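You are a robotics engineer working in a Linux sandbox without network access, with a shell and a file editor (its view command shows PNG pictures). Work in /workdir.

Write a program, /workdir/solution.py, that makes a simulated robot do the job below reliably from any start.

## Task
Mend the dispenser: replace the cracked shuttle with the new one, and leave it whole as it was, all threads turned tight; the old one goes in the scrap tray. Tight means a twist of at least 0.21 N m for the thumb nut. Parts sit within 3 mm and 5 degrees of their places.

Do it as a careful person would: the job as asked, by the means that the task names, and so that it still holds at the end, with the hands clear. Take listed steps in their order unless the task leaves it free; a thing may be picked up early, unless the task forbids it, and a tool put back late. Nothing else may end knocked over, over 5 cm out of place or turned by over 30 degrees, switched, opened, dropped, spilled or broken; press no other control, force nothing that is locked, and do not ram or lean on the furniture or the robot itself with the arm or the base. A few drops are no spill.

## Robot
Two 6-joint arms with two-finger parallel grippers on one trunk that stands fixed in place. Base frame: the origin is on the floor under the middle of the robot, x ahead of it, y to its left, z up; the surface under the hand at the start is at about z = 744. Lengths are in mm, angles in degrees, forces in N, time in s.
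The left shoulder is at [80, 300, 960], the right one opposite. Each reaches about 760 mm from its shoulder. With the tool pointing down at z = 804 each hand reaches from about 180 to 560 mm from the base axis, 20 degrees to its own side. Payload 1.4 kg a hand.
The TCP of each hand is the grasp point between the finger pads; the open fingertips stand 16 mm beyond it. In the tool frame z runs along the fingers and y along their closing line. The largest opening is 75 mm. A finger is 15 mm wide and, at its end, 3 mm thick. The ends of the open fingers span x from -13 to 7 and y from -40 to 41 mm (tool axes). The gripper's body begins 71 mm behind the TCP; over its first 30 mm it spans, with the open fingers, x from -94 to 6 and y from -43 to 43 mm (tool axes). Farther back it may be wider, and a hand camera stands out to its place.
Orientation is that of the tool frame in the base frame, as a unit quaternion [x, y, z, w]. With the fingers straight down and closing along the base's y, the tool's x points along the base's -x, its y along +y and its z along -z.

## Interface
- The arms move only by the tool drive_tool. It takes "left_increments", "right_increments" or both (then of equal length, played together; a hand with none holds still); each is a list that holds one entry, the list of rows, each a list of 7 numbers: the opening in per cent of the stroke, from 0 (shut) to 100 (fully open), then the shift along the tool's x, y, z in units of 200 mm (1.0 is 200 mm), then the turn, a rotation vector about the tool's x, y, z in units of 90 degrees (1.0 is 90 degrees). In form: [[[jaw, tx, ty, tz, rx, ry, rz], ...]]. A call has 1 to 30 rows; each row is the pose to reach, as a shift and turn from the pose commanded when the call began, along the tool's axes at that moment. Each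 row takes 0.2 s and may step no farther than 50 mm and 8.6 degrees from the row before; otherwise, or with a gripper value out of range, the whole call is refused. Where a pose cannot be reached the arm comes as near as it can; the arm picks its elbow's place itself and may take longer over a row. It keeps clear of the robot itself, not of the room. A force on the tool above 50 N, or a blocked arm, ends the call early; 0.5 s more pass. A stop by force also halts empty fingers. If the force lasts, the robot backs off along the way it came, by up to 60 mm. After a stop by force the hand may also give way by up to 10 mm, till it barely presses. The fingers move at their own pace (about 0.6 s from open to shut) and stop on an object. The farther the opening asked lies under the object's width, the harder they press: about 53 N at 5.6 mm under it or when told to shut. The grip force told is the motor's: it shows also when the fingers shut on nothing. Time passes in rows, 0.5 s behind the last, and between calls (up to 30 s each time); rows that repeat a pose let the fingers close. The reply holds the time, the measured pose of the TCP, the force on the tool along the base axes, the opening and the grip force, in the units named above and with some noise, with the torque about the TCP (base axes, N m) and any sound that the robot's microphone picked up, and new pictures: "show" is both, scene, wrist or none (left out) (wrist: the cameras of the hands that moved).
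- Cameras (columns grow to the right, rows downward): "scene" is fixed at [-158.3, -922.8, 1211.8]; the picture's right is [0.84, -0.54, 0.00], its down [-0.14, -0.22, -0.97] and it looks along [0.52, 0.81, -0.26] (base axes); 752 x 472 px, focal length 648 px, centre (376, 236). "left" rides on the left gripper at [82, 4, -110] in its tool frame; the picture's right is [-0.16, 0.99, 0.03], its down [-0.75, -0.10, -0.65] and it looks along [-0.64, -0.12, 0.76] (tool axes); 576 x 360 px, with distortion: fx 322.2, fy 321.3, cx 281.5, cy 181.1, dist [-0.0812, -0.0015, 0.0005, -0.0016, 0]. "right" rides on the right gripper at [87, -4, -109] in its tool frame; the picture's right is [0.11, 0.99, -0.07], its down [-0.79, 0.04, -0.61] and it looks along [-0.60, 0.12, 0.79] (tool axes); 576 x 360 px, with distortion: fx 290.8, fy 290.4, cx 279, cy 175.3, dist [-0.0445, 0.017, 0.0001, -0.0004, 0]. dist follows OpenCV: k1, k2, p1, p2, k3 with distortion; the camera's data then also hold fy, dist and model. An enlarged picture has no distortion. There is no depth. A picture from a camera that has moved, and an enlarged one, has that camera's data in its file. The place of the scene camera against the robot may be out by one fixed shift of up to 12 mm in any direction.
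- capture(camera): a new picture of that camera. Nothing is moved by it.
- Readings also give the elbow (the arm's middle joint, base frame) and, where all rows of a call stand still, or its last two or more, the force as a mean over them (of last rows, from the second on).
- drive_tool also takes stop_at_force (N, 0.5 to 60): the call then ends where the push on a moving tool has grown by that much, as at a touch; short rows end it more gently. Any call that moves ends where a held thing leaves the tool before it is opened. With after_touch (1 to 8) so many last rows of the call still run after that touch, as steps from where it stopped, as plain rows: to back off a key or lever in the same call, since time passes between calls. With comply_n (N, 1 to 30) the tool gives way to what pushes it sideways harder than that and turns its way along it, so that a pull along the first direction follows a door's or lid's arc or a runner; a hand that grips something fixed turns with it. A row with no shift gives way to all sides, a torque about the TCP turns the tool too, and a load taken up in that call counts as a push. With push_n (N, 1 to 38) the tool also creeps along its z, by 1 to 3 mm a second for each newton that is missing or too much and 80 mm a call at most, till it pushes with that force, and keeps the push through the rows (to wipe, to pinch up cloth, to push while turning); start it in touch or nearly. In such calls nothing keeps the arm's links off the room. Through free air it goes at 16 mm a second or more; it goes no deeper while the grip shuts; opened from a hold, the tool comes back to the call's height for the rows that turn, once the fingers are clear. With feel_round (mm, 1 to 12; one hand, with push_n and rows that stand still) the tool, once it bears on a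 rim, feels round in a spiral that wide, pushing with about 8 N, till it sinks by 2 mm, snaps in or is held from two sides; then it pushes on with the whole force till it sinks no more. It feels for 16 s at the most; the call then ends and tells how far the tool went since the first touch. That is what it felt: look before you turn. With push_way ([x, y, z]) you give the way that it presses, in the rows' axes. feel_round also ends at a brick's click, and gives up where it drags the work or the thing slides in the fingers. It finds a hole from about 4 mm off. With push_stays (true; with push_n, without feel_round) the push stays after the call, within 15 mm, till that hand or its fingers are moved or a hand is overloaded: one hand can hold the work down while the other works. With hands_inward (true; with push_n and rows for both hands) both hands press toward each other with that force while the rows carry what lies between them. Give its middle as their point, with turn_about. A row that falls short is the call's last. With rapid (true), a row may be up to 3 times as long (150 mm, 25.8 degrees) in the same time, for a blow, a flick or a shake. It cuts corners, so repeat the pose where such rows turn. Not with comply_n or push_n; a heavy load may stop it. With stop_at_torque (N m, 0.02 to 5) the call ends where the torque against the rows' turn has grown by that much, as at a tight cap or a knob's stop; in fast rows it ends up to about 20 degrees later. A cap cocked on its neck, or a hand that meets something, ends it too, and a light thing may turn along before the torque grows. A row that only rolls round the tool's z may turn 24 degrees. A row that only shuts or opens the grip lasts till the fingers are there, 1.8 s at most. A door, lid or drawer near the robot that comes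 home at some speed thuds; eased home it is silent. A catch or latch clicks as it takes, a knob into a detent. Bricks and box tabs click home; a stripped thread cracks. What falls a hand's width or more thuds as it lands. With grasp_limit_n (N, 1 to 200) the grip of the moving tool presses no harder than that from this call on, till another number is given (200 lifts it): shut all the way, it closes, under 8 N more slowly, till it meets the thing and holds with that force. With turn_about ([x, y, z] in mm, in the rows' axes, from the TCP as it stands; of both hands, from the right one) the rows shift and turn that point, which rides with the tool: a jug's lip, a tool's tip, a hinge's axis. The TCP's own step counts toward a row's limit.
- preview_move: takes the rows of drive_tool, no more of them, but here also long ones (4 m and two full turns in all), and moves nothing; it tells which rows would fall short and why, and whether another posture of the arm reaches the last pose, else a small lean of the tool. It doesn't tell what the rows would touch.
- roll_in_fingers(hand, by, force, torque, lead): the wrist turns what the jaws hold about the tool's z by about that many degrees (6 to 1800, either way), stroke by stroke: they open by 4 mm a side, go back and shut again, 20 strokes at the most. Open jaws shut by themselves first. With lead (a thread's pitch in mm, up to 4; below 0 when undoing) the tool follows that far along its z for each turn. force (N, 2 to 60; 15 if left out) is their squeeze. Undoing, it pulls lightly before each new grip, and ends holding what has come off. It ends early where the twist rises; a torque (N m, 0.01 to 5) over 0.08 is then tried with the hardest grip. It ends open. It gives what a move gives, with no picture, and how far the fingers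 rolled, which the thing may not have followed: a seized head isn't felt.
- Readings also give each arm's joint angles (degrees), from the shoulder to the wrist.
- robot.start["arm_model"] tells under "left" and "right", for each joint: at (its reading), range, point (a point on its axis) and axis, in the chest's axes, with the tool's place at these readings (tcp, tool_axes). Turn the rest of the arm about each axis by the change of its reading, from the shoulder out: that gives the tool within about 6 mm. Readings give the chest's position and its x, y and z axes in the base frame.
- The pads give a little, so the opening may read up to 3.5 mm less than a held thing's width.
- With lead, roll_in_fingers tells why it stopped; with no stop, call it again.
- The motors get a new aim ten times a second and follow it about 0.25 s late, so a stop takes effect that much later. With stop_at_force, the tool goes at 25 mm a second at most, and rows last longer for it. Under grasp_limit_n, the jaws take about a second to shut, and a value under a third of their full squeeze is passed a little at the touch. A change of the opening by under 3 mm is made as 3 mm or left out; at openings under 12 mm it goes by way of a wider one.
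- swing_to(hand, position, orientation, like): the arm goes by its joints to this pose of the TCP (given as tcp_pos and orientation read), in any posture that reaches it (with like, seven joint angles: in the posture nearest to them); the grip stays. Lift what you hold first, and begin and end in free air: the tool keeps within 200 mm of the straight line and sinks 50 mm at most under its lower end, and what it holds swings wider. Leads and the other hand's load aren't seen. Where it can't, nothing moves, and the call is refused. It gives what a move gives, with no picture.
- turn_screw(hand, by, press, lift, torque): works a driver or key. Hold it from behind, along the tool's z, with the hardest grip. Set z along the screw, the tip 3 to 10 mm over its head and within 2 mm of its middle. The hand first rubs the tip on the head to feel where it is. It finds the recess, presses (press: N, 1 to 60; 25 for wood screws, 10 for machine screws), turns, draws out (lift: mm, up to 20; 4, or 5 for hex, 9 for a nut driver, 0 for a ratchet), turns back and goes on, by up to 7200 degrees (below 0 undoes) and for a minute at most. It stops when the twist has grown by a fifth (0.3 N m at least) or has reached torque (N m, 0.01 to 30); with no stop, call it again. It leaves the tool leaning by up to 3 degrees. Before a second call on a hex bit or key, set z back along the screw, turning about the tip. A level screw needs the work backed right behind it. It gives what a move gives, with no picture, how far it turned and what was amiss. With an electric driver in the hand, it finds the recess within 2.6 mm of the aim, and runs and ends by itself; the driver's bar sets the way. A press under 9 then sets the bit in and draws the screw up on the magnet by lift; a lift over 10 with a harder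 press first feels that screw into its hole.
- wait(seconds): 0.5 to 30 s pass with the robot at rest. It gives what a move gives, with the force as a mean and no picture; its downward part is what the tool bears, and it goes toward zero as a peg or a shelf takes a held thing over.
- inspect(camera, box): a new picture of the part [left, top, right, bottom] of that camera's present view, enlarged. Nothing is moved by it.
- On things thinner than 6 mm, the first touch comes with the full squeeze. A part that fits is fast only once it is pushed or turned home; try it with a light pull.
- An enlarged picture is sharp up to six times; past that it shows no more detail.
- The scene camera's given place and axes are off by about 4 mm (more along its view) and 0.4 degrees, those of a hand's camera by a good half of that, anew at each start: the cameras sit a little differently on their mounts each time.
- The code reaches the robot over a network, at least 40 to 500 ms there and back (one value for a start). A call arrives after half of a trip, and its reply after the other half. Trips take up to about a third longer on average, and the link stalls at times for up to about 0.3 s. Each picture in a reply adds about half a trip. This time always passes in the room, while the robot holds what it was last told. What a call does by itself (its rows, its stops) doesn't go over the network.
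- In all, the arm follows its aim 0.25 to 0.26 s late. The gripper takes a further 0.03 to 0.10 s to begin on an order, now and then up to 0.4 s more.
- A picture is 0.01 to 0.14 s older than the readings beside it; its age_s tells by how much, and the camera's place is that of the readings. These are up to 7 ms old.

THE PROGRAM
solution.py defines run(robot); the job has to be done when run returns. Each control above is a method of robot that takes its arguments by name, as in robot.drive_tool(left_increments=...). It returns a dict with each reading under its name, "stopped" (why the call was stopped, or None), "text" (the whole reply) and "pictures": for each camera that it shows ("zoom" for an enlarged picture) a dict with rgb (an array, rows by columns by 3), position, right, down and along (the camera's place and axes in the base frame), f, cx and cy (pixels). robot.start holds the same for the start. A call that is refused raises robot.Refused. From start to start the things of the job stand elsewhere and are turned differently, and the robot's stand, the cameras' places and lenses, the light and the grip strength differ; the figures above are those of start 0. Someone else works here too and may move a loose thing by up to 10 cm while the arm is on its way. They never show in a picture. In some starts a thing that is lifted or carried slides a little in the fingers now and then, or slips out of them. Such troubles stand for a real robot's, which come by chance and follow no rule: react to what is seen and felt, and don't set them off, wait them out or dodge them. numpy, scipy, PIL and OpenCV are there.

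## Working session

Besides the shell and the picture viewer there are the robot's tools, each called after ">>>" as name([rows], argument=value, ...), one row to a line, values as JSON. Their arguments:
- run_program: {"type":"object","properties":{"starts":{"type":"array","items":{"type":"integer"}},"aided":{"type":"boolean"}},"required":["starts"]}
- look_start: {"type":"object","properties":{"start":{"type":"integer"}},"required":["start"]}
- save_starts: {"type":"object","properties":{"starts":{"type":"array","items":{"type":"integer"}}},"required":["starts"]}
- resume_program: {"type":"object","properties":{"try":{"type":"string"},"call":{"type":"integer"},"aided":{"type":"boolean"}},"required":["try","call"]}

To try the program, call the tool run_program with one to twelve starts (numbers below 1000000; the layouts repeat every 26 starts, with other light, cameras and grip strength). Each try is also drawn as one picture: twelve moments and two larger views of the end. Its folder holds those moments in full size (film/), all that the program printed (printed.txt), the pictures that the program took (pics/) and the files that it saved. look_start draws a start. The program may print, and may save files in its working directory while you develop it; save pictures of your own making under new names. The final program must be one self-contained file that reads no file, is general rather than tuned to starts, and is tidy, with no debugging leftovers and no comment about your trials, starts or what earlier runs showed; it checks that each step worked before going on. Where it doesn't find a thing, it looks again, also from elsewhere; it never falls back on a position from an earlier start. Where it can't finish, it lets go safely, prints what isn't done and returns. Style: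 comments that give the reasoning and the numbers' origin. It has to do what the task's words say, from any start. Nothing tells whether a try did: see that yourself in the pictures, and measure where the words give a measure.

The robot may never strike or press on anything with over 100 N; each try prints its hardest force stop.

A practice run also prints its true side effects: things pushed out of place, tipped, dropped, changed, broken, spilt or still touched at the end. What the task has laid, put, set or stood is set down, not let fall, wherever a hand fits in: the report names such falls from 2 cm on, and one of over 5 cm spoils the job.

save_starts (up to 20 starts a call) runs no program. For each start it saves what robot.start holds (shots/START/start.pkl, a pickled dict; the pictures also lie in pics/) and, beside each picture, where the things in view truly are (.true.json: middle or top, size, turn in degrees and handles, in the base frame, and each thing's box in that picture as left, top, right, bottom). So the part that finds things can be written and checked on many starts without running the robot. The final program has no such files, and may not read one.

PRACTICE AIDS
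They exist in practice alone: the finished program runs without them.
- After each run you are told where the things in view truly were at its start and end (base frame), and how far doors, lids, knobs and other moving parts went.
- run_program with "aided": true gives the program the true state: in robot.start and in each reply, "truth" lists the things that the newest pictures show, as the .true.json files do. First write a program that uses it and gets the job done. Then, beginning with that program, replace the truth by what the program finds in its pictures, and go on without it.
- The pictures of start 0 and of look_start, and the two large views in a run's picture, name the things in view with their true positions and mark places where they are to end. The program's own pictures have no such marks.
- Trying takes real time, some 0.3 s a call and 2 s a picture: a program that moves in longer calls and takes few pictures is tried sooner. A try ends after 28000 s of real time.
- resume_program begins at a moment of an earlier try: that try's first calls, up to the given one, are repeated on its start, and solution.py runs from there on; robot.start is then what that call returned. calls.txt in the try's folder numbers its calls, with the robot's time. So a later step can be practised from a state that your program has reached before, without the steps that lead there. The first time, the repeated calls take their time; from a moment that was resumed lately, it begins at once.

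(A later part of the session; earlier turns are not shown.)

```bash
cd /workdir && cat lib/j_job.py
```

```text
# ---------------------------------------------------------------------------
# The shuttles
# ---------------------------------------------------------------------------

# A shuttle's depth is how far its nose is inside the channel. Its stop is behind the guide plate from 60 on.
HOME, PAST, OUT = NOSE - MOUTH, 69., -14.
# The stop needs the plate 11 mm up; at 19 the top plate would come off the rods.
STOP, LIFT = 11., 15.7
OFF_KNOB = np.array([0., -12., 32.])  # the way by which the fingers leave the knob


class Exchange:
    """Two hands at the dispenser: the holder raises the hopper by an end of its guide plate, along the rods,
    while the puller slides a shuttle through under it by the knob."""

    def __init__(self, scene, shuttle):
        self.scene, self.shuttle, self.weight, self.sag, options = scene, shuttle, 1.5, 0., []
        for shove in self.shoves():
            for self.holder, self.end, self.tilt in itertools.product(scene.arms, (-1, 1), (66, 61, 56)):
                for grasp in self.knob_grasps():
                    merit = self.at_home(grasp)
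                    with scene.base.supposed(scene.base.where() @ shift(y=shove)):
                        merit = min(merit + 0.3, self.course(grasp)[0])
                    options.append((merit, self.holder, self.end, self.tilt, grasp, shove))
            merit, self.holder, self.end, self.tilt, self.grasp, self.shove = max(options, key=lambda option: option[0])
            if merit > 0.5:
                break
        log('EXCHANGE', merit, self.holder.side, self.end, self.tilt, self.shove)  #DBG
        if merit < 0.1:
            raise Trouble("the two hands can't both get at the dispenser as it stands")

    def shoves(self):
        """How far the dispenser may be pushed back by its shuttle: over free table, and not 4 cm out of its place."""
        scene = self.scene
        room = scene.room(scene.arms[0], scene.base, *[t for t in scene.things if t.carrier], alone=True)
        yield 0
        for shove in (12, 24, 36) * (scene.old.carrier is scene.base):
            T = scene.base.where() @ shift(y=shove)
            dots = apply(T, scene.base.body.dots)
            if norm((T - scene.place)[:3, 3]) > 40 or np.minimum(room.gaps(dots), on_map(scene.back_room, dots)).min() < 8:
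                return
            yield shove

    @property
    def puller(self):
        return self.scene.other(self.holder)

    def knob_grasps(self):
        """Any steeper, and the fingers' heels meet the top plate; any flatter, and the camera meets the table."""
        return [hand_at((0, -52 * self.scene.size, 8), 90, tilt) for tilt in (42, 45, 48)]

    def plate_grasp(self):
        """As near the hopper's middle as the palm can get before it meets the top plate."""
        size = self.scene.size
        return hand_at(((74 - 0.7 * self.tilt) * size * self.end, 0, GUIDE_SEAT * size + 1), 90 + 90 * self.end, self.tilt)

    def station(self, depth, pitch, height=0., aside=0., yaw=0.):
        """A shuttle's pose on its way. With its knob raised (pitch), the hand clears the robot's stand.

        The deeper it is, the less it may slant, or its back would stand higher under the plate than its stop.
        """
        scene, pitch = self.scene, min(pitch, np.interp(depth, (12, 50, PAST), (20, 11, 0)))
        nose = scene.at(0, MOUTH + depth - NOSE_HEIGHT * math.sin(math.radians(pitch)), CHANNEL_FLOOR)
        return nose @ upright((aside, 0, height), yaw) @ pose(about(0, -pitch)) @ shift(y=-NOSE * scene.size)

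    def depth(self):
        nose = apply(inv(self.scene.base.where()) @ self.shuttle.where(), self.scene.size * np.array([0, NOSE, NOSE_HEIGHT]))
        return nose[1] / self.scene.size - MOUTH

    def at_home(self, grasp):
        """The merit of the puller's coming to the knob of a shuttle that is home."""
        scene, T = self.scene, self.station(HOME, 0) @ grasp
        with scene.hopper.supposed(scene.at(z=0)):
            room = scene.room(self.puller, scene.old, scene.new, alone=True)
        return room.merit([T, shift(*scene.base.where()[:3, :3] @ OFF_KNOB) @ T], SHUTTLE_WIDTH * scene.size)

    def course(self, grasp):
        """The merit of the puller's whole way with this grasp, and the pitch to do it with."""
        scene = self.scene
        holding = scene.room(self.holder, scene.base, self.shuttle, *[t for t in scene.things if t.carrier], alone=True)
        grips = [scene.at(x * self.end, 0, z) @ self.plate_grasp() for x, z in ((0, LIFT), (0, 0), (45, 20))]
        hold = holding.merit(grips, scene.hopper.width + 14)
        if hold <= 0:
            return hold, 0
        with scene.hopper.supposed(scene.at(z=LIFT)):
            room = scene.room(self.puller, scene.old, scene.new, alone=True)
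        room.other = self.holder.balls(self.holder.angles_for(grips[0]), scene.hopper.width)

        def merit(pitch):
            poses = [self.station(depth, pitch) @ grasp for depth in (OUT, 12, 30, 50, 60, PAST)]
            return min(room.merit(poses, SHUTTLE_WIDTH * scene.size), 1) - pitch / 100

        way, best = max((merit(pitch), pitch) for pitch in range(0, 21, 4))
        return min(hold, self.at_home(grasp), way), best

    def merit(self, arm, grasp):
        return self.course(grasp)[0] if arm is self.puller and from_the_front(grasp) else 0.

    def hold_up(self):
        """Raise the hopper by finding its weight. Pulled up by position alone it would stick, then jump."""
        scene, arm = self.scene, self.holder
        raised = scene.at(z=LIFT + self.sag)
        goal, point = raised @ inv(scene.hopper.local), apply(raised, GUIDE_SEAT * scene.size * UP)
        softness = np.radians(SOFTNESS) @ arm.levers(goal, point)[:, 2] ** 2
        for _ in range(10):
            arm.glide(goal, 5, self.weight * UP, point, 0.8)
            scene.feel_load(scene.hopper)
            miss = raised[2, 3] - scene.hopper.where()[2, 3]
            log('LIFT', self.weight, miss, softness)  #DBG
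            if abs(miss) < 0.7:
                return
            self.weight = min(self.weight + 0.75 * miss / softness, 9)
        if abs(miss) > 2:
            raise Trouble("the hopper doesn't rise as it should")

    def lift(self):
        scene = self.scene
        way_out, rest = scene.base.where()[:3, :3] @ [45 * self.end, 0, 20], scene.hopper.local
        scene.take(self.holder, scene.hopper, self.plate_grasp(), 14, way_out)
        # The rods keep the plate in place, so here it is the hand that the grip has squared up.
        scene.look(self.holder)
        scene.hopper.put(scene.base.where() @ rest, self.holder)
        self.hold_up()
        scene.look(self.holder)  # under load the hand lies lower than it is read
        self.hold_up()

    def check_gap(self, views):
        """The puller's camera looks straight into the gap. If the plate has sagged in the holder's fingers,
        which the rods allow by some 6 degrees, it is held that much higher."""
        scene, level = self.scene, self.scene.hopper.where()
        scene.feel_load(scene.hopper)
        with scene.hopper.supposed(level):
            pads = apply(self.holder.where(), PADS)
            seen = scene.refine(views, scene.hopper, (0.3, 0.05, 1.2, 0.05, 4, 0.05), pads, MATCH + 0.08)
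            sag = np.clip(apply(level - scene.hopper.where(), GUIDE_SEAT * scene.size * UP)[2], -2, 6)
        log('GAP', seen, sag)  #DBG
        if seen and abs(sag - self.sag) > 1:
            self.sag = sag
            self.hold_up()

    def take_knob(self):
        scene, shuttle = self.scene, self.shuttle
        scene.stand_by(self.holder)
        scene.take(self.puller, shuttle, self.grasp, 18, scene.base.where()[:3, :3] @ OFF_KNOB)
        # The channel keeps the shuttle level and square, so here it is the hand that the grip has moved.
        place = self.station(self.depth(), 0)
        scene.look(self.puller)
        shuttle.put(place, self.puller)

    def make_room(self):
        """Push the dispenser back by the held knob, so that the puller won't meet the robot's stand."""
        scene, arm = self.scene, self.puller
        start, way, force, gone = arm.where(), scene.base.where()[:3, 1], 3., 0.
        while gone < self.shove - 3 and force < 12:
            force += arm.glide(shift(*(gone + 5) * way) @ start, 5, force * way - 2 * UP, tremor=0.5) @ way > 3
            gone = (arm.where() - start)[:3, 3] @ way
            log('SHOVE', force, gone)  #DBG
        arm.play(arm.line(arm.angles(), 10))
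        scene.base.put(shift(*gone * way) @ scene.base.where())
        scene.look(arm)
        scene.old.put(self.station(HOME, 0), arm)

    def slide(self, goal, height):
        """Slide the held shuttle to a depth in stages, each too short to drag the dispenser if it is blocked."""
        shuttle = self.shuttle
        pitch, start = self.course(inv(shuttle.local))[1], self.depth()
        for depth in np.linspace(start, goal, math.ceil(abs(goal - start) / 21) + 1)[1:]:
            way = self.scene.base.where()[:3, 1] * np.sign(depth - self.depth())
            for push in (0, 1.2, 2.5):
                lag = self.puller.glide(self.station(depth, pitch, height) @ inv(shuttle.local), 6, push * way, tremor=0.7) @ way
                self.scene.feel_load(shuttle)
                log('SLIDE', depth, push, lag)  #DBG
                if lag < 5:
                    break
            else:
                raise Trouble(f"the {shuttle.name} sticks {HOME - self.depth():.0f} mm from home")

    @contextlib.contextmanager
    def raised(self, retreat):
        """Keep the hopper up for the shuttle. After trouble that goes back, lest the plate come down on its stop."""
        self.lift()
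        try:
            yield
        except Trouble:
            if self.puller.holds(self.shuttle.width):
                self.slide(retreat, 1)
            raise
        self.scene.lower_hopper()

    def draw_out(self):
        scene, old = self.scene, self.scene.old
        self.take_knob()
        if self.shove:
            self.make_room()
        if self.depth() > PAST:
            self.slide(PAST, 0.5)
        with self.raised(PAST):
            self.check_gap(scene.look(self.puller))
            self.slide(OUT, 1)
            scene.see_load(scene.look(self.holder), old)
            if self.depth() > -2:
                self.slide(OUT, 1)
        self.puller.way_out = 5 * UP

    def from_the_side(self):
        """The puller's camera sees little but the knob. The holder's shows how the new shuttle lies in the fingers."""
        scene = self.scene
        if not scene.see_load([scene.look(self.holder)[0].teal_only()], scene.new, 25):
            raise Trouble("the new shuttle isn't seen in the fingers")

    def aim(self):
        """See the gap, and the new shuttle's stop, which shows over its knob, in one enlarged picture."""
        scene, arm, new = self.scene, self.puller, self.scene.new
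        views = scene.look(arm, scene.at(0, MOUTH, GUIDE_SEAT + 6)[:3, 3], 100)
        self.check_gap(views)
        self.from_the_side()
        stop = Body(new.body.prisms[2:3], scene.size)
        knob = Body([Prism(rect(-18, 18, -60, -46), 0, 32)], scene.size)  # with some to spare
        T, share = fit([views[1].teal_only()], [(stop, np.eye(4))], new.where(), (0.3, 0.01, 0.3, 0.5, 0.3, 2),
                       [(knob, new.where())], apply(arm.where(), PADS), (16, 10, 6, 3, 2))
        log('STOP', share, (inv(new.where()) @ T @ [0, NOSE, 0, 1])[:3] - [0, NOSE, 0]); overlay('stop', views[1], [(stop, T)], [(knob, new.where())])  #DBG
        if share > MATCH:
            new.put(T, arm)

    def enter(self):
        """Bring the new shuttle's nose into the channel, which is only 2 mm wider.

        So it comes aslant: one corner goes in with room to spare, then sideways to its wall, which guides the rest.
        """
        scene, arm, new = self.scene, self.puller, self.scene.new
        self.from_the_side()
        room, (merit, pitch) = scene.room(arm, new), self.course(inv(new.local))
        if merit <= 0:
            raise Trouble("the new shuttle has slid too far in the fingers")

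        def at(depth, height, aside, yaw):
            return self.station(depth, pitch, height, aside, yaw) @ inv(new.local)

        yaw = max((10, -10, 6, -6, 2, -2), key=lambda angle: abs(angle) / 40 + np.tanh(
            2 * room.merit([at(depth, 2, 0, angle) for depth in (-10, 5)], new.width)))
        side = np.sign(yaw)
        # The stop has under 5 mm of headroom, so several heights are tried.
        for height in (1.8, 0.6, 3., 1.8, -0.6, 4.2):
            arm.settle(at(-10, height, -3.5 * side, yaw))
            self.aim()
            arm.settle(at(-6, height, -3.5 * side, yaw), 1.2)
            log('NOSE', yaw, (inv(self.station(0, pitch)) @ new.where() @ [0, NOSE * scene.size, 0, 1])[:3] - [0, NOSE * scene.size, 0])  #DBG
            for depth, aside, slant in ((2, -3.5, 1), (5, 6, 1), (12, 3, 0.3), (20, 0, 0)):
                arm.glide(at(depth, height, aside * side, slant * yaw), 4, tremor=0.8)
                scene.feel_load(new)
                log('ENTER', height, depth, (inv(self.station(0, pitch)) @ new.where() @ [0, NOSE * scene.size, 0, 1])[:3] - [0, NOSE * scene.size, 0])  #DBG
                if self.depth() < depth - 6:
                    break
            else:
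                return
        raise Trouble("the new shuttle doesn't go into the channel")

    def slide_in(self):
        scene, arm, new = self.scene, self.puller, self.scene.new
        if new.carrier is scene.base:
            self.take_knob()
        else:
            scene.bring(new, self.merit, [(1.5, grasp) for grasp in self.knob_grasps()])
            scene.go(arm, self.station(OUT - 12, self.course(inv(new.local))[1], 6) @ inv(new.local))
            scene.look(arm)
            arm.way_out = 5 * UP
        if self.depth() < PAST - 5:
            with self.raised(OUT):
                if self.depth() < 5:
                    self.enter()
                self.slide(PAST, 1.5)
                scene.refine(scene.look(self.holder) + scene.look(arm), new, IN_CHANNEL)
                if self.depth() < PAST - 4:
                    self.slide(PAST + 2, 1)
        # The channel's end wall is the shuttle's place.
        self.slide(HOME - 4, 0.5)
        arm.glide(self.station(HOME, 0) @ inv(new.local), 4, 2 * scene.base.where()[:3, 1], tremor=0.6)
        scene.leave_in_channel(new)
        scene.see(arm, new)
        log('HOME', self.depth() - HOME)  #DBG
        if new.carrier is not scene.base or self.depth() < HOME - 2:
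            raise Trouble("the new shuttle isn't home")


# ---------------------------------------------------------------------------
# The job
# ---------------------------------------------------------------------------

class Job(Handling):
    """Each step goes on from wherever the things are, so it can be tried again after trouble."""

    def lower_hopper(self):
        arm, propped = self.hopper.carrier, False
        with contextlib.suppress(Trouble):
            self.feel_load(self.hopper)
            # It comes to rest on the stop if a shuttle has slipped from the fingers half way.
            propped = arm.glide(self.base.where() @ inv(self.hopper.local), 6, 0.5 * UP, tremor=0.7)[2] < -STOP / 2
        self.hopper.put(self.at(z=STOP * propped), self.base)
        arm.release(self.hopper.width + 14)
        self.stand_by(arm)

    def leave_in_channel(self, shuttle):
        arm, depth = shuttle.carrier, (inv(self.base.where()) @ shuttle.where())[1, 3]
        shuttle.put(self.at(z=CHANNEL_FLOOR) @ shift(y=min(depth, 0)), self.base)
        arm.release(shuttle.width + 18)
        arm.way_out = self.base.where()[:3, :3] @ OFF_KNOB
        arm.leave()

    def in_channel(self, shuttle):
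        x, y, z = apply(inv(self.at(0, MOUTH, CHANNEL_FLOOR)) @ shuttle.where(), [0, NOSE * self.size, 0])
        return abs(x) < 8 and abs(z) < 10 and 10 < y < 110

    def take_off(self, nut, rod):
        hand = NutHand(self, nut, rod)
        if nut.carrier is self.base:
            hand.unscrew()
        elif nut.carrier is None:
            hand.fetch()
        if nut.carrier is not self.top:
            hand.park()

    def tray_spot(self, arm, grasp):
        """The best place in the tray for the cracked shuttle in this grasp, with its merit."""
        room, best = self.room(arm, self.old, alone=True), (0., None)
        # Held by the knob, it is let down nose first, so that the slanting fingers stay clear of the rim.
        lie = shift(y=NOSE * self.size) @ pose(about(0, -6 * from_the_front(grasp))) @ shift(y=-(NOSE + 3) * self.size)
        for end, turn, x, y in itertools.product((0, 180), (0, -12, 12, -24, 24), (0, -12, 12), (0, -6, 6)):
            spot = self.tray.where() @ upright((x, y, TRAY_FLOOR), end + turn) @ lie
            at_rim = apply(spot, self.old.body.dots) * [1, 1, 0] + (self.tray.where()[2, 3] + TRAY_RIM - 2) * UP
            merit = min((room.gaps(at_rim).min() - 4) / 12, 1.5)
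            if merit > best[0]:
                best = max(best, (min(merit, room.merit([spot @ grasp, shift(*HOVER) @ spot @ grasp], self.old.width + 12)), spot),
                           key=lambda option: option[0])
        return best[0] - 0.15, best[1]

    def scrap(self):
        old = self.old
        if old.carrier is self.base:
            Exchange(self, old).draw_out()
        for thing in (old, self.tray):
            if not thing.known():
                self.seek(thing)
        if not self.in_tray():
            arm = self.bring(old, lambda a, grasp: self.tray_spot(a, grasp)[0])
            self.stand_by(self.other(arm))
            self.go(arm, shift(*HOVER) @ self.tray_spot(arm, inv(old.local))[1] @ inv(old.local))
            views = [self.picture(arm)]
            blind = from_the_front(inv(old.local))
            if not blind:
                self.see_load(views, old)
            if not self.refine(views, self.tray, (6, 6, 3, 0.7, 0.7, 2)):
                self.tray.lose()
                raise Trouble("the scrap tray isn't where it was")
            spot = self.tray_spot(arm, inv(old.local))[1]
            if spot is None:
                raise Trouble("the hand can't get into the scrap tray")
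            try:
                self.set_down(old, spot, 12, HOVER, 20 if blind else 10)  # unseen, its nose may have drooped
            except Trouble:
                self.tray.lose()
                raise
            self.face(arm, self.tray.where()[:3, 3], 0, 0, 300)
            views = [self.picture(arm)]
            self.refine(views, self.tray, (6, 6, 3, 0.7, 0.7, 2))
            if not self.refine(views, old, (8, 8, 4, 6, 2, 5), old.where()[:3, 3]) and not self.note(old, views):
                old.lose()
            if not self.in_tray():
                raise Trouble("the cracked shuttle isn't seen lying flat in the scrap tray")

    def in_tray(self):
        if not self.old.known() or self.old.carrier or lean(self.old.where()) > 9:  # on the rim it leans by 13
            return False
        corners = apply(inv(self.tray.where()) @ self.old.where(), self.old.body.starts)
        return (np.abs(corners[:, :2]) < self.tray.body.starts[:, :2].max(0) + 6).all()

    def put_on(self, nut, rod):
        hand = NutHand(self, nut, rod)
        if nut.carrier is self.base:
            hand.approach(hand.middle)
        else:
            if nut.carrier is hand.arm:
                hand.park()  # after trouble it is gripped anew
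            hand.fetch()
            hand.set_on_rod()
        hand.run_down()
        hand.let_go()

    def level(self, hands):
        """Bring both nuts to bear with the top plate level.

        The plate is a seesaw on the hopper. Tipped, it loads the lower nut three times as much as the other, so
        that one stops at once while the other turns on and on. Level, it stops both after a short turn.
        """
        last = math.inf
        for hand in 12 * hands:
            turned = hand.wring(SNUG, 150, 5)
            if max(last, turned) < 25:
                return
            if turned < 4:
                hand.slacken(30)
            last = turned
        raise Trouble("the thumb nuts don't come to bear")

    def tighten(self):
        """By turns. From snug to tight is about 25 degrees, and a stop comes late: hence short, slow strokes."""
        hands = [NutHand(self, nut, rod) for nut, rod in zip(self.nuts, (-ROD_X, ROD_X))][::-1]
        self.level(hands)
        # Poor pads slip before TIGHT is reached. The nuts must then at least withstand what is asked.
        for twist in [TIGHT] * 6 + [ASKED]:
            if max(hand.wring(twist, 27, 2) for hand in hands) < math.inf:
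                break
        else:
            raise Trouble("the thumb nuts don't get tight")
        if max(hand.rise for hand in hands) > 3:
            raise Trouble("the thumb nuts are tight, but the top plate sits too high")

    def back_off(self):
        """After trouble: note what has been lost, let go of what is fast in the dispenser, and lay a shuttle aside."""
        if self.hopper.carrier in self.arms:
            self.lower_hopper()
        for arm in self.arms:
            load = next((t for t in self.things if t.carrier is arm), None)
            if load in (self.old, self.new) and self.in_channel(load):
                self.leave_in_channel(load)
            elif load is None or not arm.holds(load.width):
                if load is not None:
                    load.lose()
                if arm.opening == 0:
                    arm.release(min(max(arm.width(), 25) + 15, STROKE))
                arm.leave()
        for shuttle in (self.old, self.new):
            if shuttle.carrier in self.arms:
                self.lay_aside(shuttle)

    def give_up(self):
        for thing in (*self.nuts, self.old, self.new):
            with contextlib.suppress(Trouble):
                if thing.carrier in self.arms:
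                    self.lay_aside(thing)
        self.fold()

    def fold(self):
        for arm in self.arms:
            with contextlib.suppress(Trouble):
                self.stand_by(arm)

    def steps(self):
        rods = list(zip(("first", "second"), self.nuts, (-ROD_X, ROD_X)))
        return ([("finding the things", self.survey)]
                + [(f"taking off the {name} nut", functools.partial(self.take_off, *rod)) for name, *rod in rods]
                + [("scrapping the cracked shuttle", self.scrap),
                   ("fitting the new shuttle", lambda: Exchange(self, self.new).slide_in())]
                + [(f"putting back the {name} nut", functools.partial(self.put_on, *rod)) for name, *rod in rods]
                + [("tightening the nuts", self.tighten)])

    def attempt(self, name, step):
        for _ in range(7):
            try:
                step()
                return True
            except Trouble as trouble:
                print(f"Trouble in {name}: {trouble}.")
                log('TROUBLE', name, trouble)  #DBG
            for _ in range(3):
                with contextlib.suppress(Trouble):
                    self.back_off()
                    break
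        return False


def run(robot):
    job = Job(robot)
    steps = job.steps()
    while steps and job.attempt(*steps[0]):
        steps.pop(0)
    if steps:
        job.give_up()
        print("Not done: " + "; ".join(name for name, _ in steps) + ".")
    else:
        job.fold()
        print("Done: the new shuttle is in, both nuts are tight, and the cracked shuttle lies in the scrap tray.")
```

```bash
cd /workdir && cat lib/g_scene.py
```

```text
# ---------------------------------------------------------------------------
# What the robot believes, and how it keeps that true by looking
# ---------------------------------------------------------------------------

# A shape that lies on its thing finds 0.65 to 0.95 of its edges; a stray fit finds under 0.45.
MATCH = 0.52


class Scene:
    def __init__(self, robot):
        self.link = Link(robot)
        self.arms = [Arm(self.link, side) for side in ("left", "right")]
        self.base = Thing("dispenser")
        self.hopper = Thing("hopper", self.base, np.eye(4))
        self.top = Thing("top plate", self.hopper, np.eye(4))
        self.nuts = [Thing("thumb nut", self.base, colour=BRASS) for _ in range(2)]
        self.old = Thing("cracked shuttle", self.base, colour=STRAW)
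        self.new = Thing("new shuttle", colour=TEAL)
        self.tray = Thing("scrap tray")
        self.things = [self.base, self.hopper, self.top, *self.nuts, self.old, self.new, self.tray]
        self.table = 744.  # the robot's data give this to a centimetre; calibrate() measures it
        self.size = self.place = self.tray_measures = None
        self.table_room = self.back_room = np.full(MAP.shape[:2], 100.)  # until the table is charted
        self.resize(1.)

    def resize(self, size):
        self.size, parts = size, Parts(size)
        self.base.body, self.hopper.body, self.top.body = parts.base, parts.guide, parts.top
        self.hopper.width = PLATE_WIDTH * size
        for nut, x in zip(self.nuts, (-ROD_X, ROD_X)):
            nut.body, nut.width, nut.local = parts.nut, NUT_WIDTH * size, shift(x * size, 0, NUT_SEAT * size)
        for shuttle in (self.old, self.new):
            shuttle.body, shuttle.width = parts.shuttle, SHUTTLE_WIDTH * size
        self.old.local = shift(z=CHANNEL_FLOOR * size)

    def at(self, x=0., y=0., z=0.):
        """The frame of a landmark on the dispenser."""
        return self.base.where() @ shift(x * self.size, y * self.size, z * self.size)

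    def other(self, arm):
        return self.arms[arm is self.arms[0]]

    def placed(self, *besides):
        return [t.placed() for t in self.things if t.known() and t not in besides]

    def room(self, arm, *besides, alone=False):
        return Room(self, arm, besides, alone)

    # ---- going about ----

    def go(self, arm, goal, opening=None):
        """Travel through free air."""
        arm.leave()
        if norm((goal - arm.where())[:3, 3]) > 120:
            arm.residue, arm.trim = np.zeros(6), np.zeros(6)
        arm.opening = arm.opening if opening is None else opening
        arm.play(self.room(arm).path(goal, max(arm.opening, arm.width())))
        if norm((goal - arm.where())[:3, 3]) > 25:
            arm.relax()
            raise Trouble(f"something holds the {arm.side} arm up")

    def stand_by(self, arm):
        """Fold the arm, out of the other one's way and with the fingers over anything on the table."""
        heading = math.copysign(25, arm.linkage.root[1])
        spot = arm.linkage.root + 210 * about(2, heading)[:, 0]
        goal = hand_at((*spot[:2], self.table + 270), heading, 10)
        if norm((goal - arm.where())[:3, 3]) > 30:
            self.go(arm, goal)

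    def face(self, arm, point, turn, tilt, distance):
        """Look between the open fingertips at a place, from as nearly that side and distance as the arm can."""
        room, azimuth, eye = self.room(arm), bearing(point - arm.linkage.root), arm.mount[:3, 3]
        for part, farther, flatter in itertools.product((1, 0.75, 0.5, 0.25), (0, 50, 120), (0, 10, 20, 30)):
            R = hand_axes(azimuth + part * turn, tilt + flatter)
            goal = pose(R, point - R @ (eye + (TIP - eye) * (distance + farther) / norm(TIP - eye)))
            if (arm.slack(goal) > 6 and on_map(self.back_room, goal[:3, 3]) > 40
                    and room.clearances(arm.angles_for(goal), STROKE).min() > 28):
                self.go(arm, goal, STROKE)
                return True
        return False

    # ---- looking ----

    def picture(self, arm, *enlarged):
        view, other = arm.picture(*enlarged), self.other(arm)
        keep_view(view)  #DBG
        points, radii = other.balls(other.angles(), other.width())
        for pixel, radius, depth in zip(view.project(points), radii, apply(inv(view.camera), points)[:, 2]):
            if depth > 2 * radius:
                cv2.circle(view.clear, pixel.astype(int).tolist(), int((radius + 3) * view.focal[0] / depth), 0, -1)
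        return view

    def overviews(self, arms):
        """Pictures of the table from high up, one place after another. The fingers hide another part in each."""
        for (x, y, heading), opening in zip([(300, 230, -25), (300, 230, 5), (370, 130, -45), (330, 130, -5),
                                             (260, 330, -10), (300, 230, 35)], itertools.cycle((STROKE, 15))):
            for arm in arms:
                side = np.sign(arm.linkage.root[1])
                goals = [hand_at((x, side * y, self.table + 275), side * heading, tilt) for tilt in (5, 12, 20, 30)]
                self.go(arm, max(goals, key=lambda goal: min(arm.slack(goal), 3)), opening)
                yield arm, self.picture(arm)

    def spot_dispenser(self, view):
        frame = self.base.local
        self.base.local = np.eye(4)
        bodies = [t.placed() for t in self.things if t.known() and isinstance(t.carrier, Thing) or t is self.base]
        self.base.local = frame
        guesses = [upright((*middle, self.table), direction + turn)
                   for middle, direction, length, width in patches(view, view.coloured(RED), self.table + NUT_SEAT)
                   if 60 < length < 200 and 20 < width < 110 for turn in range(0, 360, 15)]
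        if frame is not None:
            # The camera may be rolled by some degrees, and nearer or farther than it is read.
            middle = apply(frame, 80 * UP)
            ray = middle - view.camera[:3, 3]
            guesses += [nudged(frame, np.r_[farther * ray, roll * ray / norm(ray)], middle)
                        for farther in (-0.05, 0, 0.05) for roll in (-6, -3, 0, 3, 6)]
        return find(view, bodies, guesses, (20, 20, 20, 4, 4, 10), [], reach=50)

    def crowded(self, thing, T):
        """Whether something else is in the way of a thing's lying flat on the table there."""
        dots = apply(T, thing.body.dots) * [1, 1, 0] + (self.table + 7) * UP
        return bool(self.room(self.arms[0], thing, alone=True).gaps(dots).min() < 3)

    def spot(self, view, thing):
        """Where a view shows a loose nut or shuttle, and how well."""
        mask = view.coloured(thing.colour)
        if thing in self.nuts:
            mask &= ~view.cover([t.placed() for t in (*self.nuts, self.old) if t is not thing and t.known()], 2)
            levels = self.table + self.size * np.array([0, 9.8, GUIDE_SEAT, 74.6, NUT_SEAT])  # all it can lie on
            guesses = [shift(*middle, z) for z in levels for middle, _, length, _ in patches(view, mask, z + 12)
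                       if 15 < length < 60 and on_map(self.table_room, middle) > 0
                       and (z == self.table or norm(middle - self.base.where()[:2, 3]) < 100)]
            doubt = (8, 8, 2, 1, 1, 0.01)
        else:
            if thing is self.old:
                mask &= ~view.cover([t.placed() for t in (self.base, *self.nuts) if t.known()], 2)
            # A patch that a finger cuts short may be either end of the shuttle.
            places = [upright((*middle, self.table), direction + turn) @ shift(y=y)
                      for middle, direction, length, width in patches(view, mask, self.table + 15)
                      if 60 < length < 240 and 15 < width < 110 and on_map(self.table_room, middle) > -25
                      for turn in (-90, 90) for y in (0, -20, 20)]
            # Where it can't lie flat, it rests on the dispenser's foot or the tray's rim with an end or as a whole.
            guesses = [T @ pose(about(0, pitch), z * UP) @ lying(thing.body, roll) for T in places
                       for z, pitch in [(0, 0)] + [(12, -11), (12, 11), (20, 0)] * self.crowded(thing, T)
                       for roll in (0, 90, 180, -90)]
            doubt = (15, 15, 4, 1.5, 1.5, 10)
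        if thing.known() and thing.carrier is None:
            guesses.append(thing.where())
        return find(view, [(thing.body, np.eye(4))], guesses, doubt, self.placed(thing), thing.colour)

    def spot_tray(self, views):
        """A side may have been taken for the floor's edge beside it, so each is also tried farther in and out."""
        others = self.placed(self.tray)
        T, halves, match = find_tray(views, others, self.table)
        if match < 0.3:
            return None, 0., None
        best = fit_tray(views, T, halves, others, self.tray_measures)
        for axis, side, step in itertools.product(np.eye(2), (-1, 1), (-7, 7)):
            T, halves = best[0] @ shift(*side * step * axis), best[2][:2] + step * axis
            best = max(best, fit_tray(views, T, halves, others, self.tray_measures), key=lambda found: found[1])
        log('tray', match, halves, best[1], best[2], best[0][:3, 3], bearing(best[0][:3, 0]))  #DBG
        return best

    def how_it_lies(self, views, shuttle, T):
        """A shuttle's two ends and four faces look much alike, so all views vote on which is where.

        The right lie leads by 30 to 60 points in a good view; what was believed before counts for 20.
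        """
        body, others = shuttle.body, self.placed(shuttle)

        def votes(P):
            fits = [search([view], [(body, np.eye(4))], P, (5, 5, 3, 1, 1, 2), others, reach=12)[0] for view in views]
            points = [evidence([view], [(body, seen)], others) for view, seen in zip(views, fits)]
            believed = shuttle.known() and norm(offset(P, shuttle.where())[3:]) < 30
            return sum(points) + 20 * believed, fits[np.argmax(points)]

        place = T @ inv(lying(body, roll_of(T)))
        lies = [votes(P @ lying(body, roll)) for P in (place, place @ upright((0, 6.5 * self.size, 0), 180))
                for roll in (0, 90, 180, -90)]
        log('votes', np.round([v for v, _ in lies]))  #DBG
        best = max(lies, key=lambda lie: lie[0])[1]
        return T if norm(offset(T, best)[3:]) < 30 else best

    def note(self, thing, views):
        """Take a loose thing's place from the views. Returns whether they show it well enough."""
        if thing is self.tray:
            T, share, measures = self.spot_tray(views)
        else:
            T, share = max((self.spot(view, thing) for view in views), key=lambda found: found[1])
        log('note', thing.name, share, T if T is None else (T[:3, 3], bearing(T[:3, 0])))  #DBG
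        if share < MATCH + 0.08:
            thing.last_seen = T if share > MATCH - 0.1 else thing.last_seen
            return False
        if thing is self.tray:
            thing.body = tray_body(*measures)
        elif thing not in self.nuts:
            T = self.how_it_lies(views, thing, T)
        rest = lying(thing.body, roll_of(T))
        place = T @ inv(rest)
        leans = thing not in self.nuts and lean(place) > 5 and self.crowded(thing, T)
        thing.put(T if leans else upright(place[:3, 3], bearing(place[:3, 0])) @ rest)
        return True

    def seek(self, thing, earlier=()):
        """Look for a thing: where it was last, then all over the table, then with the scene camera.

        Earlier views that still hold may be given to go with the new ones.
        """
        arms = [arm for arm in self.arms if not any(t.carrier is arm for t in self.things)]

        def from_close_by():
            if thing.known():
                thing.lose()
            if thing.last_seen is None:
                return False
            point, thing.last_seen = thing.last_seen[:3, 3] * [1, 1, 0.5] + self.table / 2 * UP, None
            for arm in sorted(arms, key=lambda a: norm(point - a.linkage.root)):
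                self.stand_by(self.other(arm))
                views = [self.picture(arm) for turn in (-55, 0, 55) if self.face(arm, point, turn, 0, 340)]
                if views and self.note(thing, [*views, *earlier]):
                    return True
            return False

        def scene_view():
            yield None, View(self.link.call("capture", camera="scene")["pictures"]["scene"])

        if not from_close_by():
            for _, view in itertools.chain(self.overviews(arms), scene_view()):
                self.note(thing, [view])
                if from_close_by():
                    return
            raise Trouble(f"the {thing.name} is nowhere to be seen")

    def look(self, arm, *enlarged):
        """Take a picture, and an enlarged one if asked, and correct the hand's pose by the dispenser in them."""
        views = [self.picture(arm)] + ([self.picture(arm, *enlarged)] if enlarged else [])
        fixed = [self.base] + [self.hopper, self.top] * (self.hopper.carrier is self.base)
        place, tool = self.base.where(), arm.where()
        bodies, others = [(t.body, inv(place) @ t.where()) for t in fixed], self.placed(*fixed)
        T, share = search(views[:1], bodies, place, (5, 5, 5, 1, 1, 2), others, tool[:3, 3])
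        if share < MATCH + 0.08:
            T, share = max((T, share), self.spot_dispenser(views[0]), key=lambda found: found[1])
        if share < MATCH:
            overlay('lost', views[0], [(b, T @ P) for b, P in bodies]); log('look lost', share)  #DBG
            raise Trouble("the dispenser isn't seen where it was")
        if enlarged:
            T = fit(views, bodies, T, (1, 1, 1, 0.5, 0.5, 0.5), others, tool[:3, 3], (5, 3, 2))[0]
        # Small differences are the arm's; larger ones mean that the dispenser has moved.
        arm.residue = np.zeros(6)
        seen = arm.where() @ inv(tool) @ T
        now = upright((*apply(seen, 100 * UP)[:2], place[2, 3]), bearing(seen[:3, 0]))
        moved = np.linalg.norm(offset(place, now).reshape(2, 3), axis=1)
        if (moved > [5, 2]).any() and self.other(arm).way_out is None:
            self.base.put(now)
        arm.correct(self.base.where() @ inv(T) @ tool)
        for view in views:
            view.camera = arm.where() @ arm.mount
        log('look', arm.side, share, 'res', arm.residue, 'moved', moved)  #DBG
        if (np.linalg.norm(offset(place, T).reshape(2, 3), axis=1) > [20, 10]).any():
            raise Trouble("the dispenser has moved")
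        return views

    def refine(self, views, thing, doubt, pivot=None, least=MATCH - 0.1, reach=1):
        """Fit a thing near where it is believed to be, going by the last view first. Returns whether it is there.

        A thing that may have swung about a pivot is tried at several angles about its most doubtful axis.
        """
        scale, place, found = views[-1].focal[0] / views[0].focal[0], thing.where(), []
        swing = np.r_[0, 0, 0, max(doubt[3:]) * place[:3, np.argmax(doubt[3:])]]
        for part in (0,) if pivot is None else (0, 0.8, -0.8, 1.6, -1.6):
            T, share = search(views[::-1], [(thing.body, np.eye(4))], place, doubt, self.placed(thing), pivot,
                              reach + int(3 * min(doubt[:2]) * scale), math.sqrt(scale),
                              nudged(place, part * swing, pivot))
            found.append((evidence(views, [(thing.body, T)], self.placed(thing)) * (1 - 0.06 * abs(part)), share, T))
        _, share, T = max(found, key=lambda entry: entry[0])
        log('refine', thing.name, share, offset(np.eye(4), inv(place) @ T))  #DBG
        overlay(thing.name[:3], views[-1], [(thing.body, T)], self.placed(thing))  #DBG
        if share > least:
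            thing.put(T, thing.carrier)
        return share > least

    # ---- the first look round ----

    def calibrate(self, sightings):
        """Fit the joints' offsets and the dispenser's place and size to sightings of it.

        A sighting is (arm, read angles, the dispenser's pose before the camera if it were of size 1).
        The offsets are a few degrees, the size within some percent, the table within a centimetre.
        """
        def misses(x):
            middle = shift(z=100)
            place, rows = upright(x[12:15], x[15]) @ middle, [x[:12] / 2.5, [(x[14] - 744) / 10, (x[16] - 1) / 0.05]]
            for arm, q, T in sightings:
                first = 6 * self.arms.index(arm)
                seen = arm.linkage.tool(q + x[first:first + 6]) @ arm.mount @ pose(T[:3, :3], x[16] * T[:3, 3])
                rows.append(offset(place, seen @ middle) / [1, 1, 1, 0.25, 0.25, 0.25] * 300 / norm(T[:3, 3]))
            return np.concatenate(rows)

        place = self.base.where()
        result = least_squares(misses, np.r_[np.zeros(12), place[:3, 3], bearing(place[:3, 0]), 1], x_scale="jac")
        for arm, offsets in zip(self.arms, result.x[:12].reshape(2, 6)):
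            arm.offsets = offsets
        self.base.put(upright(result.x[12:15], result.x[15]))
        self.table = result.x[14]
        self.resize(result.x[16])
        log('calib', result.x[:16], round(result.x[16] * 1000), 'worst', np.abs(result.fun).max())  #DBG
        return np.abs(result.fun).max()

    def survey(self):
        """Find the dispenser, measure it and the arms against each other, and find the other things."""
        for arm in self.arms:
            arm.relax()
            T = arm.where()
            if T[2, 3] < self.table + 240:
                arm.move(pose(T[:3, :3] @ about(1, -12), (*T[:2, 3], self.table + 250)), 30)
        self.base.local = self.new.local = self.tray.local = None
        overviews = ((arm, arm.angles(), arm.width(), view) for arm, view in self.overviews(self.arms))
        shots = list(itertools.islice(overviews, 4))
        for arm in self.arms:
            first = View(self.link.start["pictures"][arm.side]), self.link.start[arm.side + "_gripper_width"]
            arm.learn_mount([first] + [(view, width) for a, _, width, view in shots if a is arm])
        sightings = []

        def sight(arm, q, view):
            view.camera = arm.pose_at(q) @ arm.mount
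            T, share = self.spot_dispenser(view)
            log('sight', arm.side, share)  #DBG
            if share > MATCH + 0.08:
                self.base.put(T)
                T = inv(view.camera) @ T
                sightings.append((arm, q, pose(T[:3, :3], T[:3, 3] / self.size)))
                if self.calibrate(sightings) > 8:
                    raise Trouble("the pictures disagree on where the dispenser stands")

        for arm, q, _, view in shots:
            sight(arm, q, view)
        while not sightings:
            shots.append(next(overviews, None))
            if shots[-1] is None:
                raise Trouble("the dispenser is nowhere to be seen")
            sight(*shots[-1][:2], shots[-1][3])
        for arm in self.arms[::-1]:
            self.stand_by(self.other(arm))
            for turn, tilt, distance in ((0, 5, 400), (-50, 15, 300), (0, 35, 300), (50, 15, 300), (0, 5, 270)):
                if self.face(arm, self.at(z=95)[:3, 3], turn, tilt, distance):
                    shots.append((arm, arm.angles(), arm.width(), self.picture(arm)))
                    sight(arm, arm.angles(), shots[-1][3])
            if sum(a is arm for a, _, _ in sightings) < 3:
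                raise Trouble(f"the {arm.side} camera doesn't show the dispenser well enough")
        views = [view for *_, view in shots]
        for arm, q, _, view in shots:
            view.camera = arm.pose_at(q) @ arm.mount
        self.kept = (sightings, [(a, q, w, View.__new__(View)) for a, q, w, v in shots]); [k[3].__dict__.update({a: b for a, b in v.__dict__.items() if a not in ('tone', 'edges')}) for k, v in zip(self.kept[1], views)]  #DBG
        if not self.note(self.new, views):
            self.seek(self.new)
        self.note(self.tray, views)
        self.seek(self.tray, views)
        self.tray_measures = self.tray.body.starts.max(0) - [1.5, 1.5, 0]
        self.place = self.base.where()
        self.table_room, self.back_room = chart_table(views, self.placed(), self.table)
```

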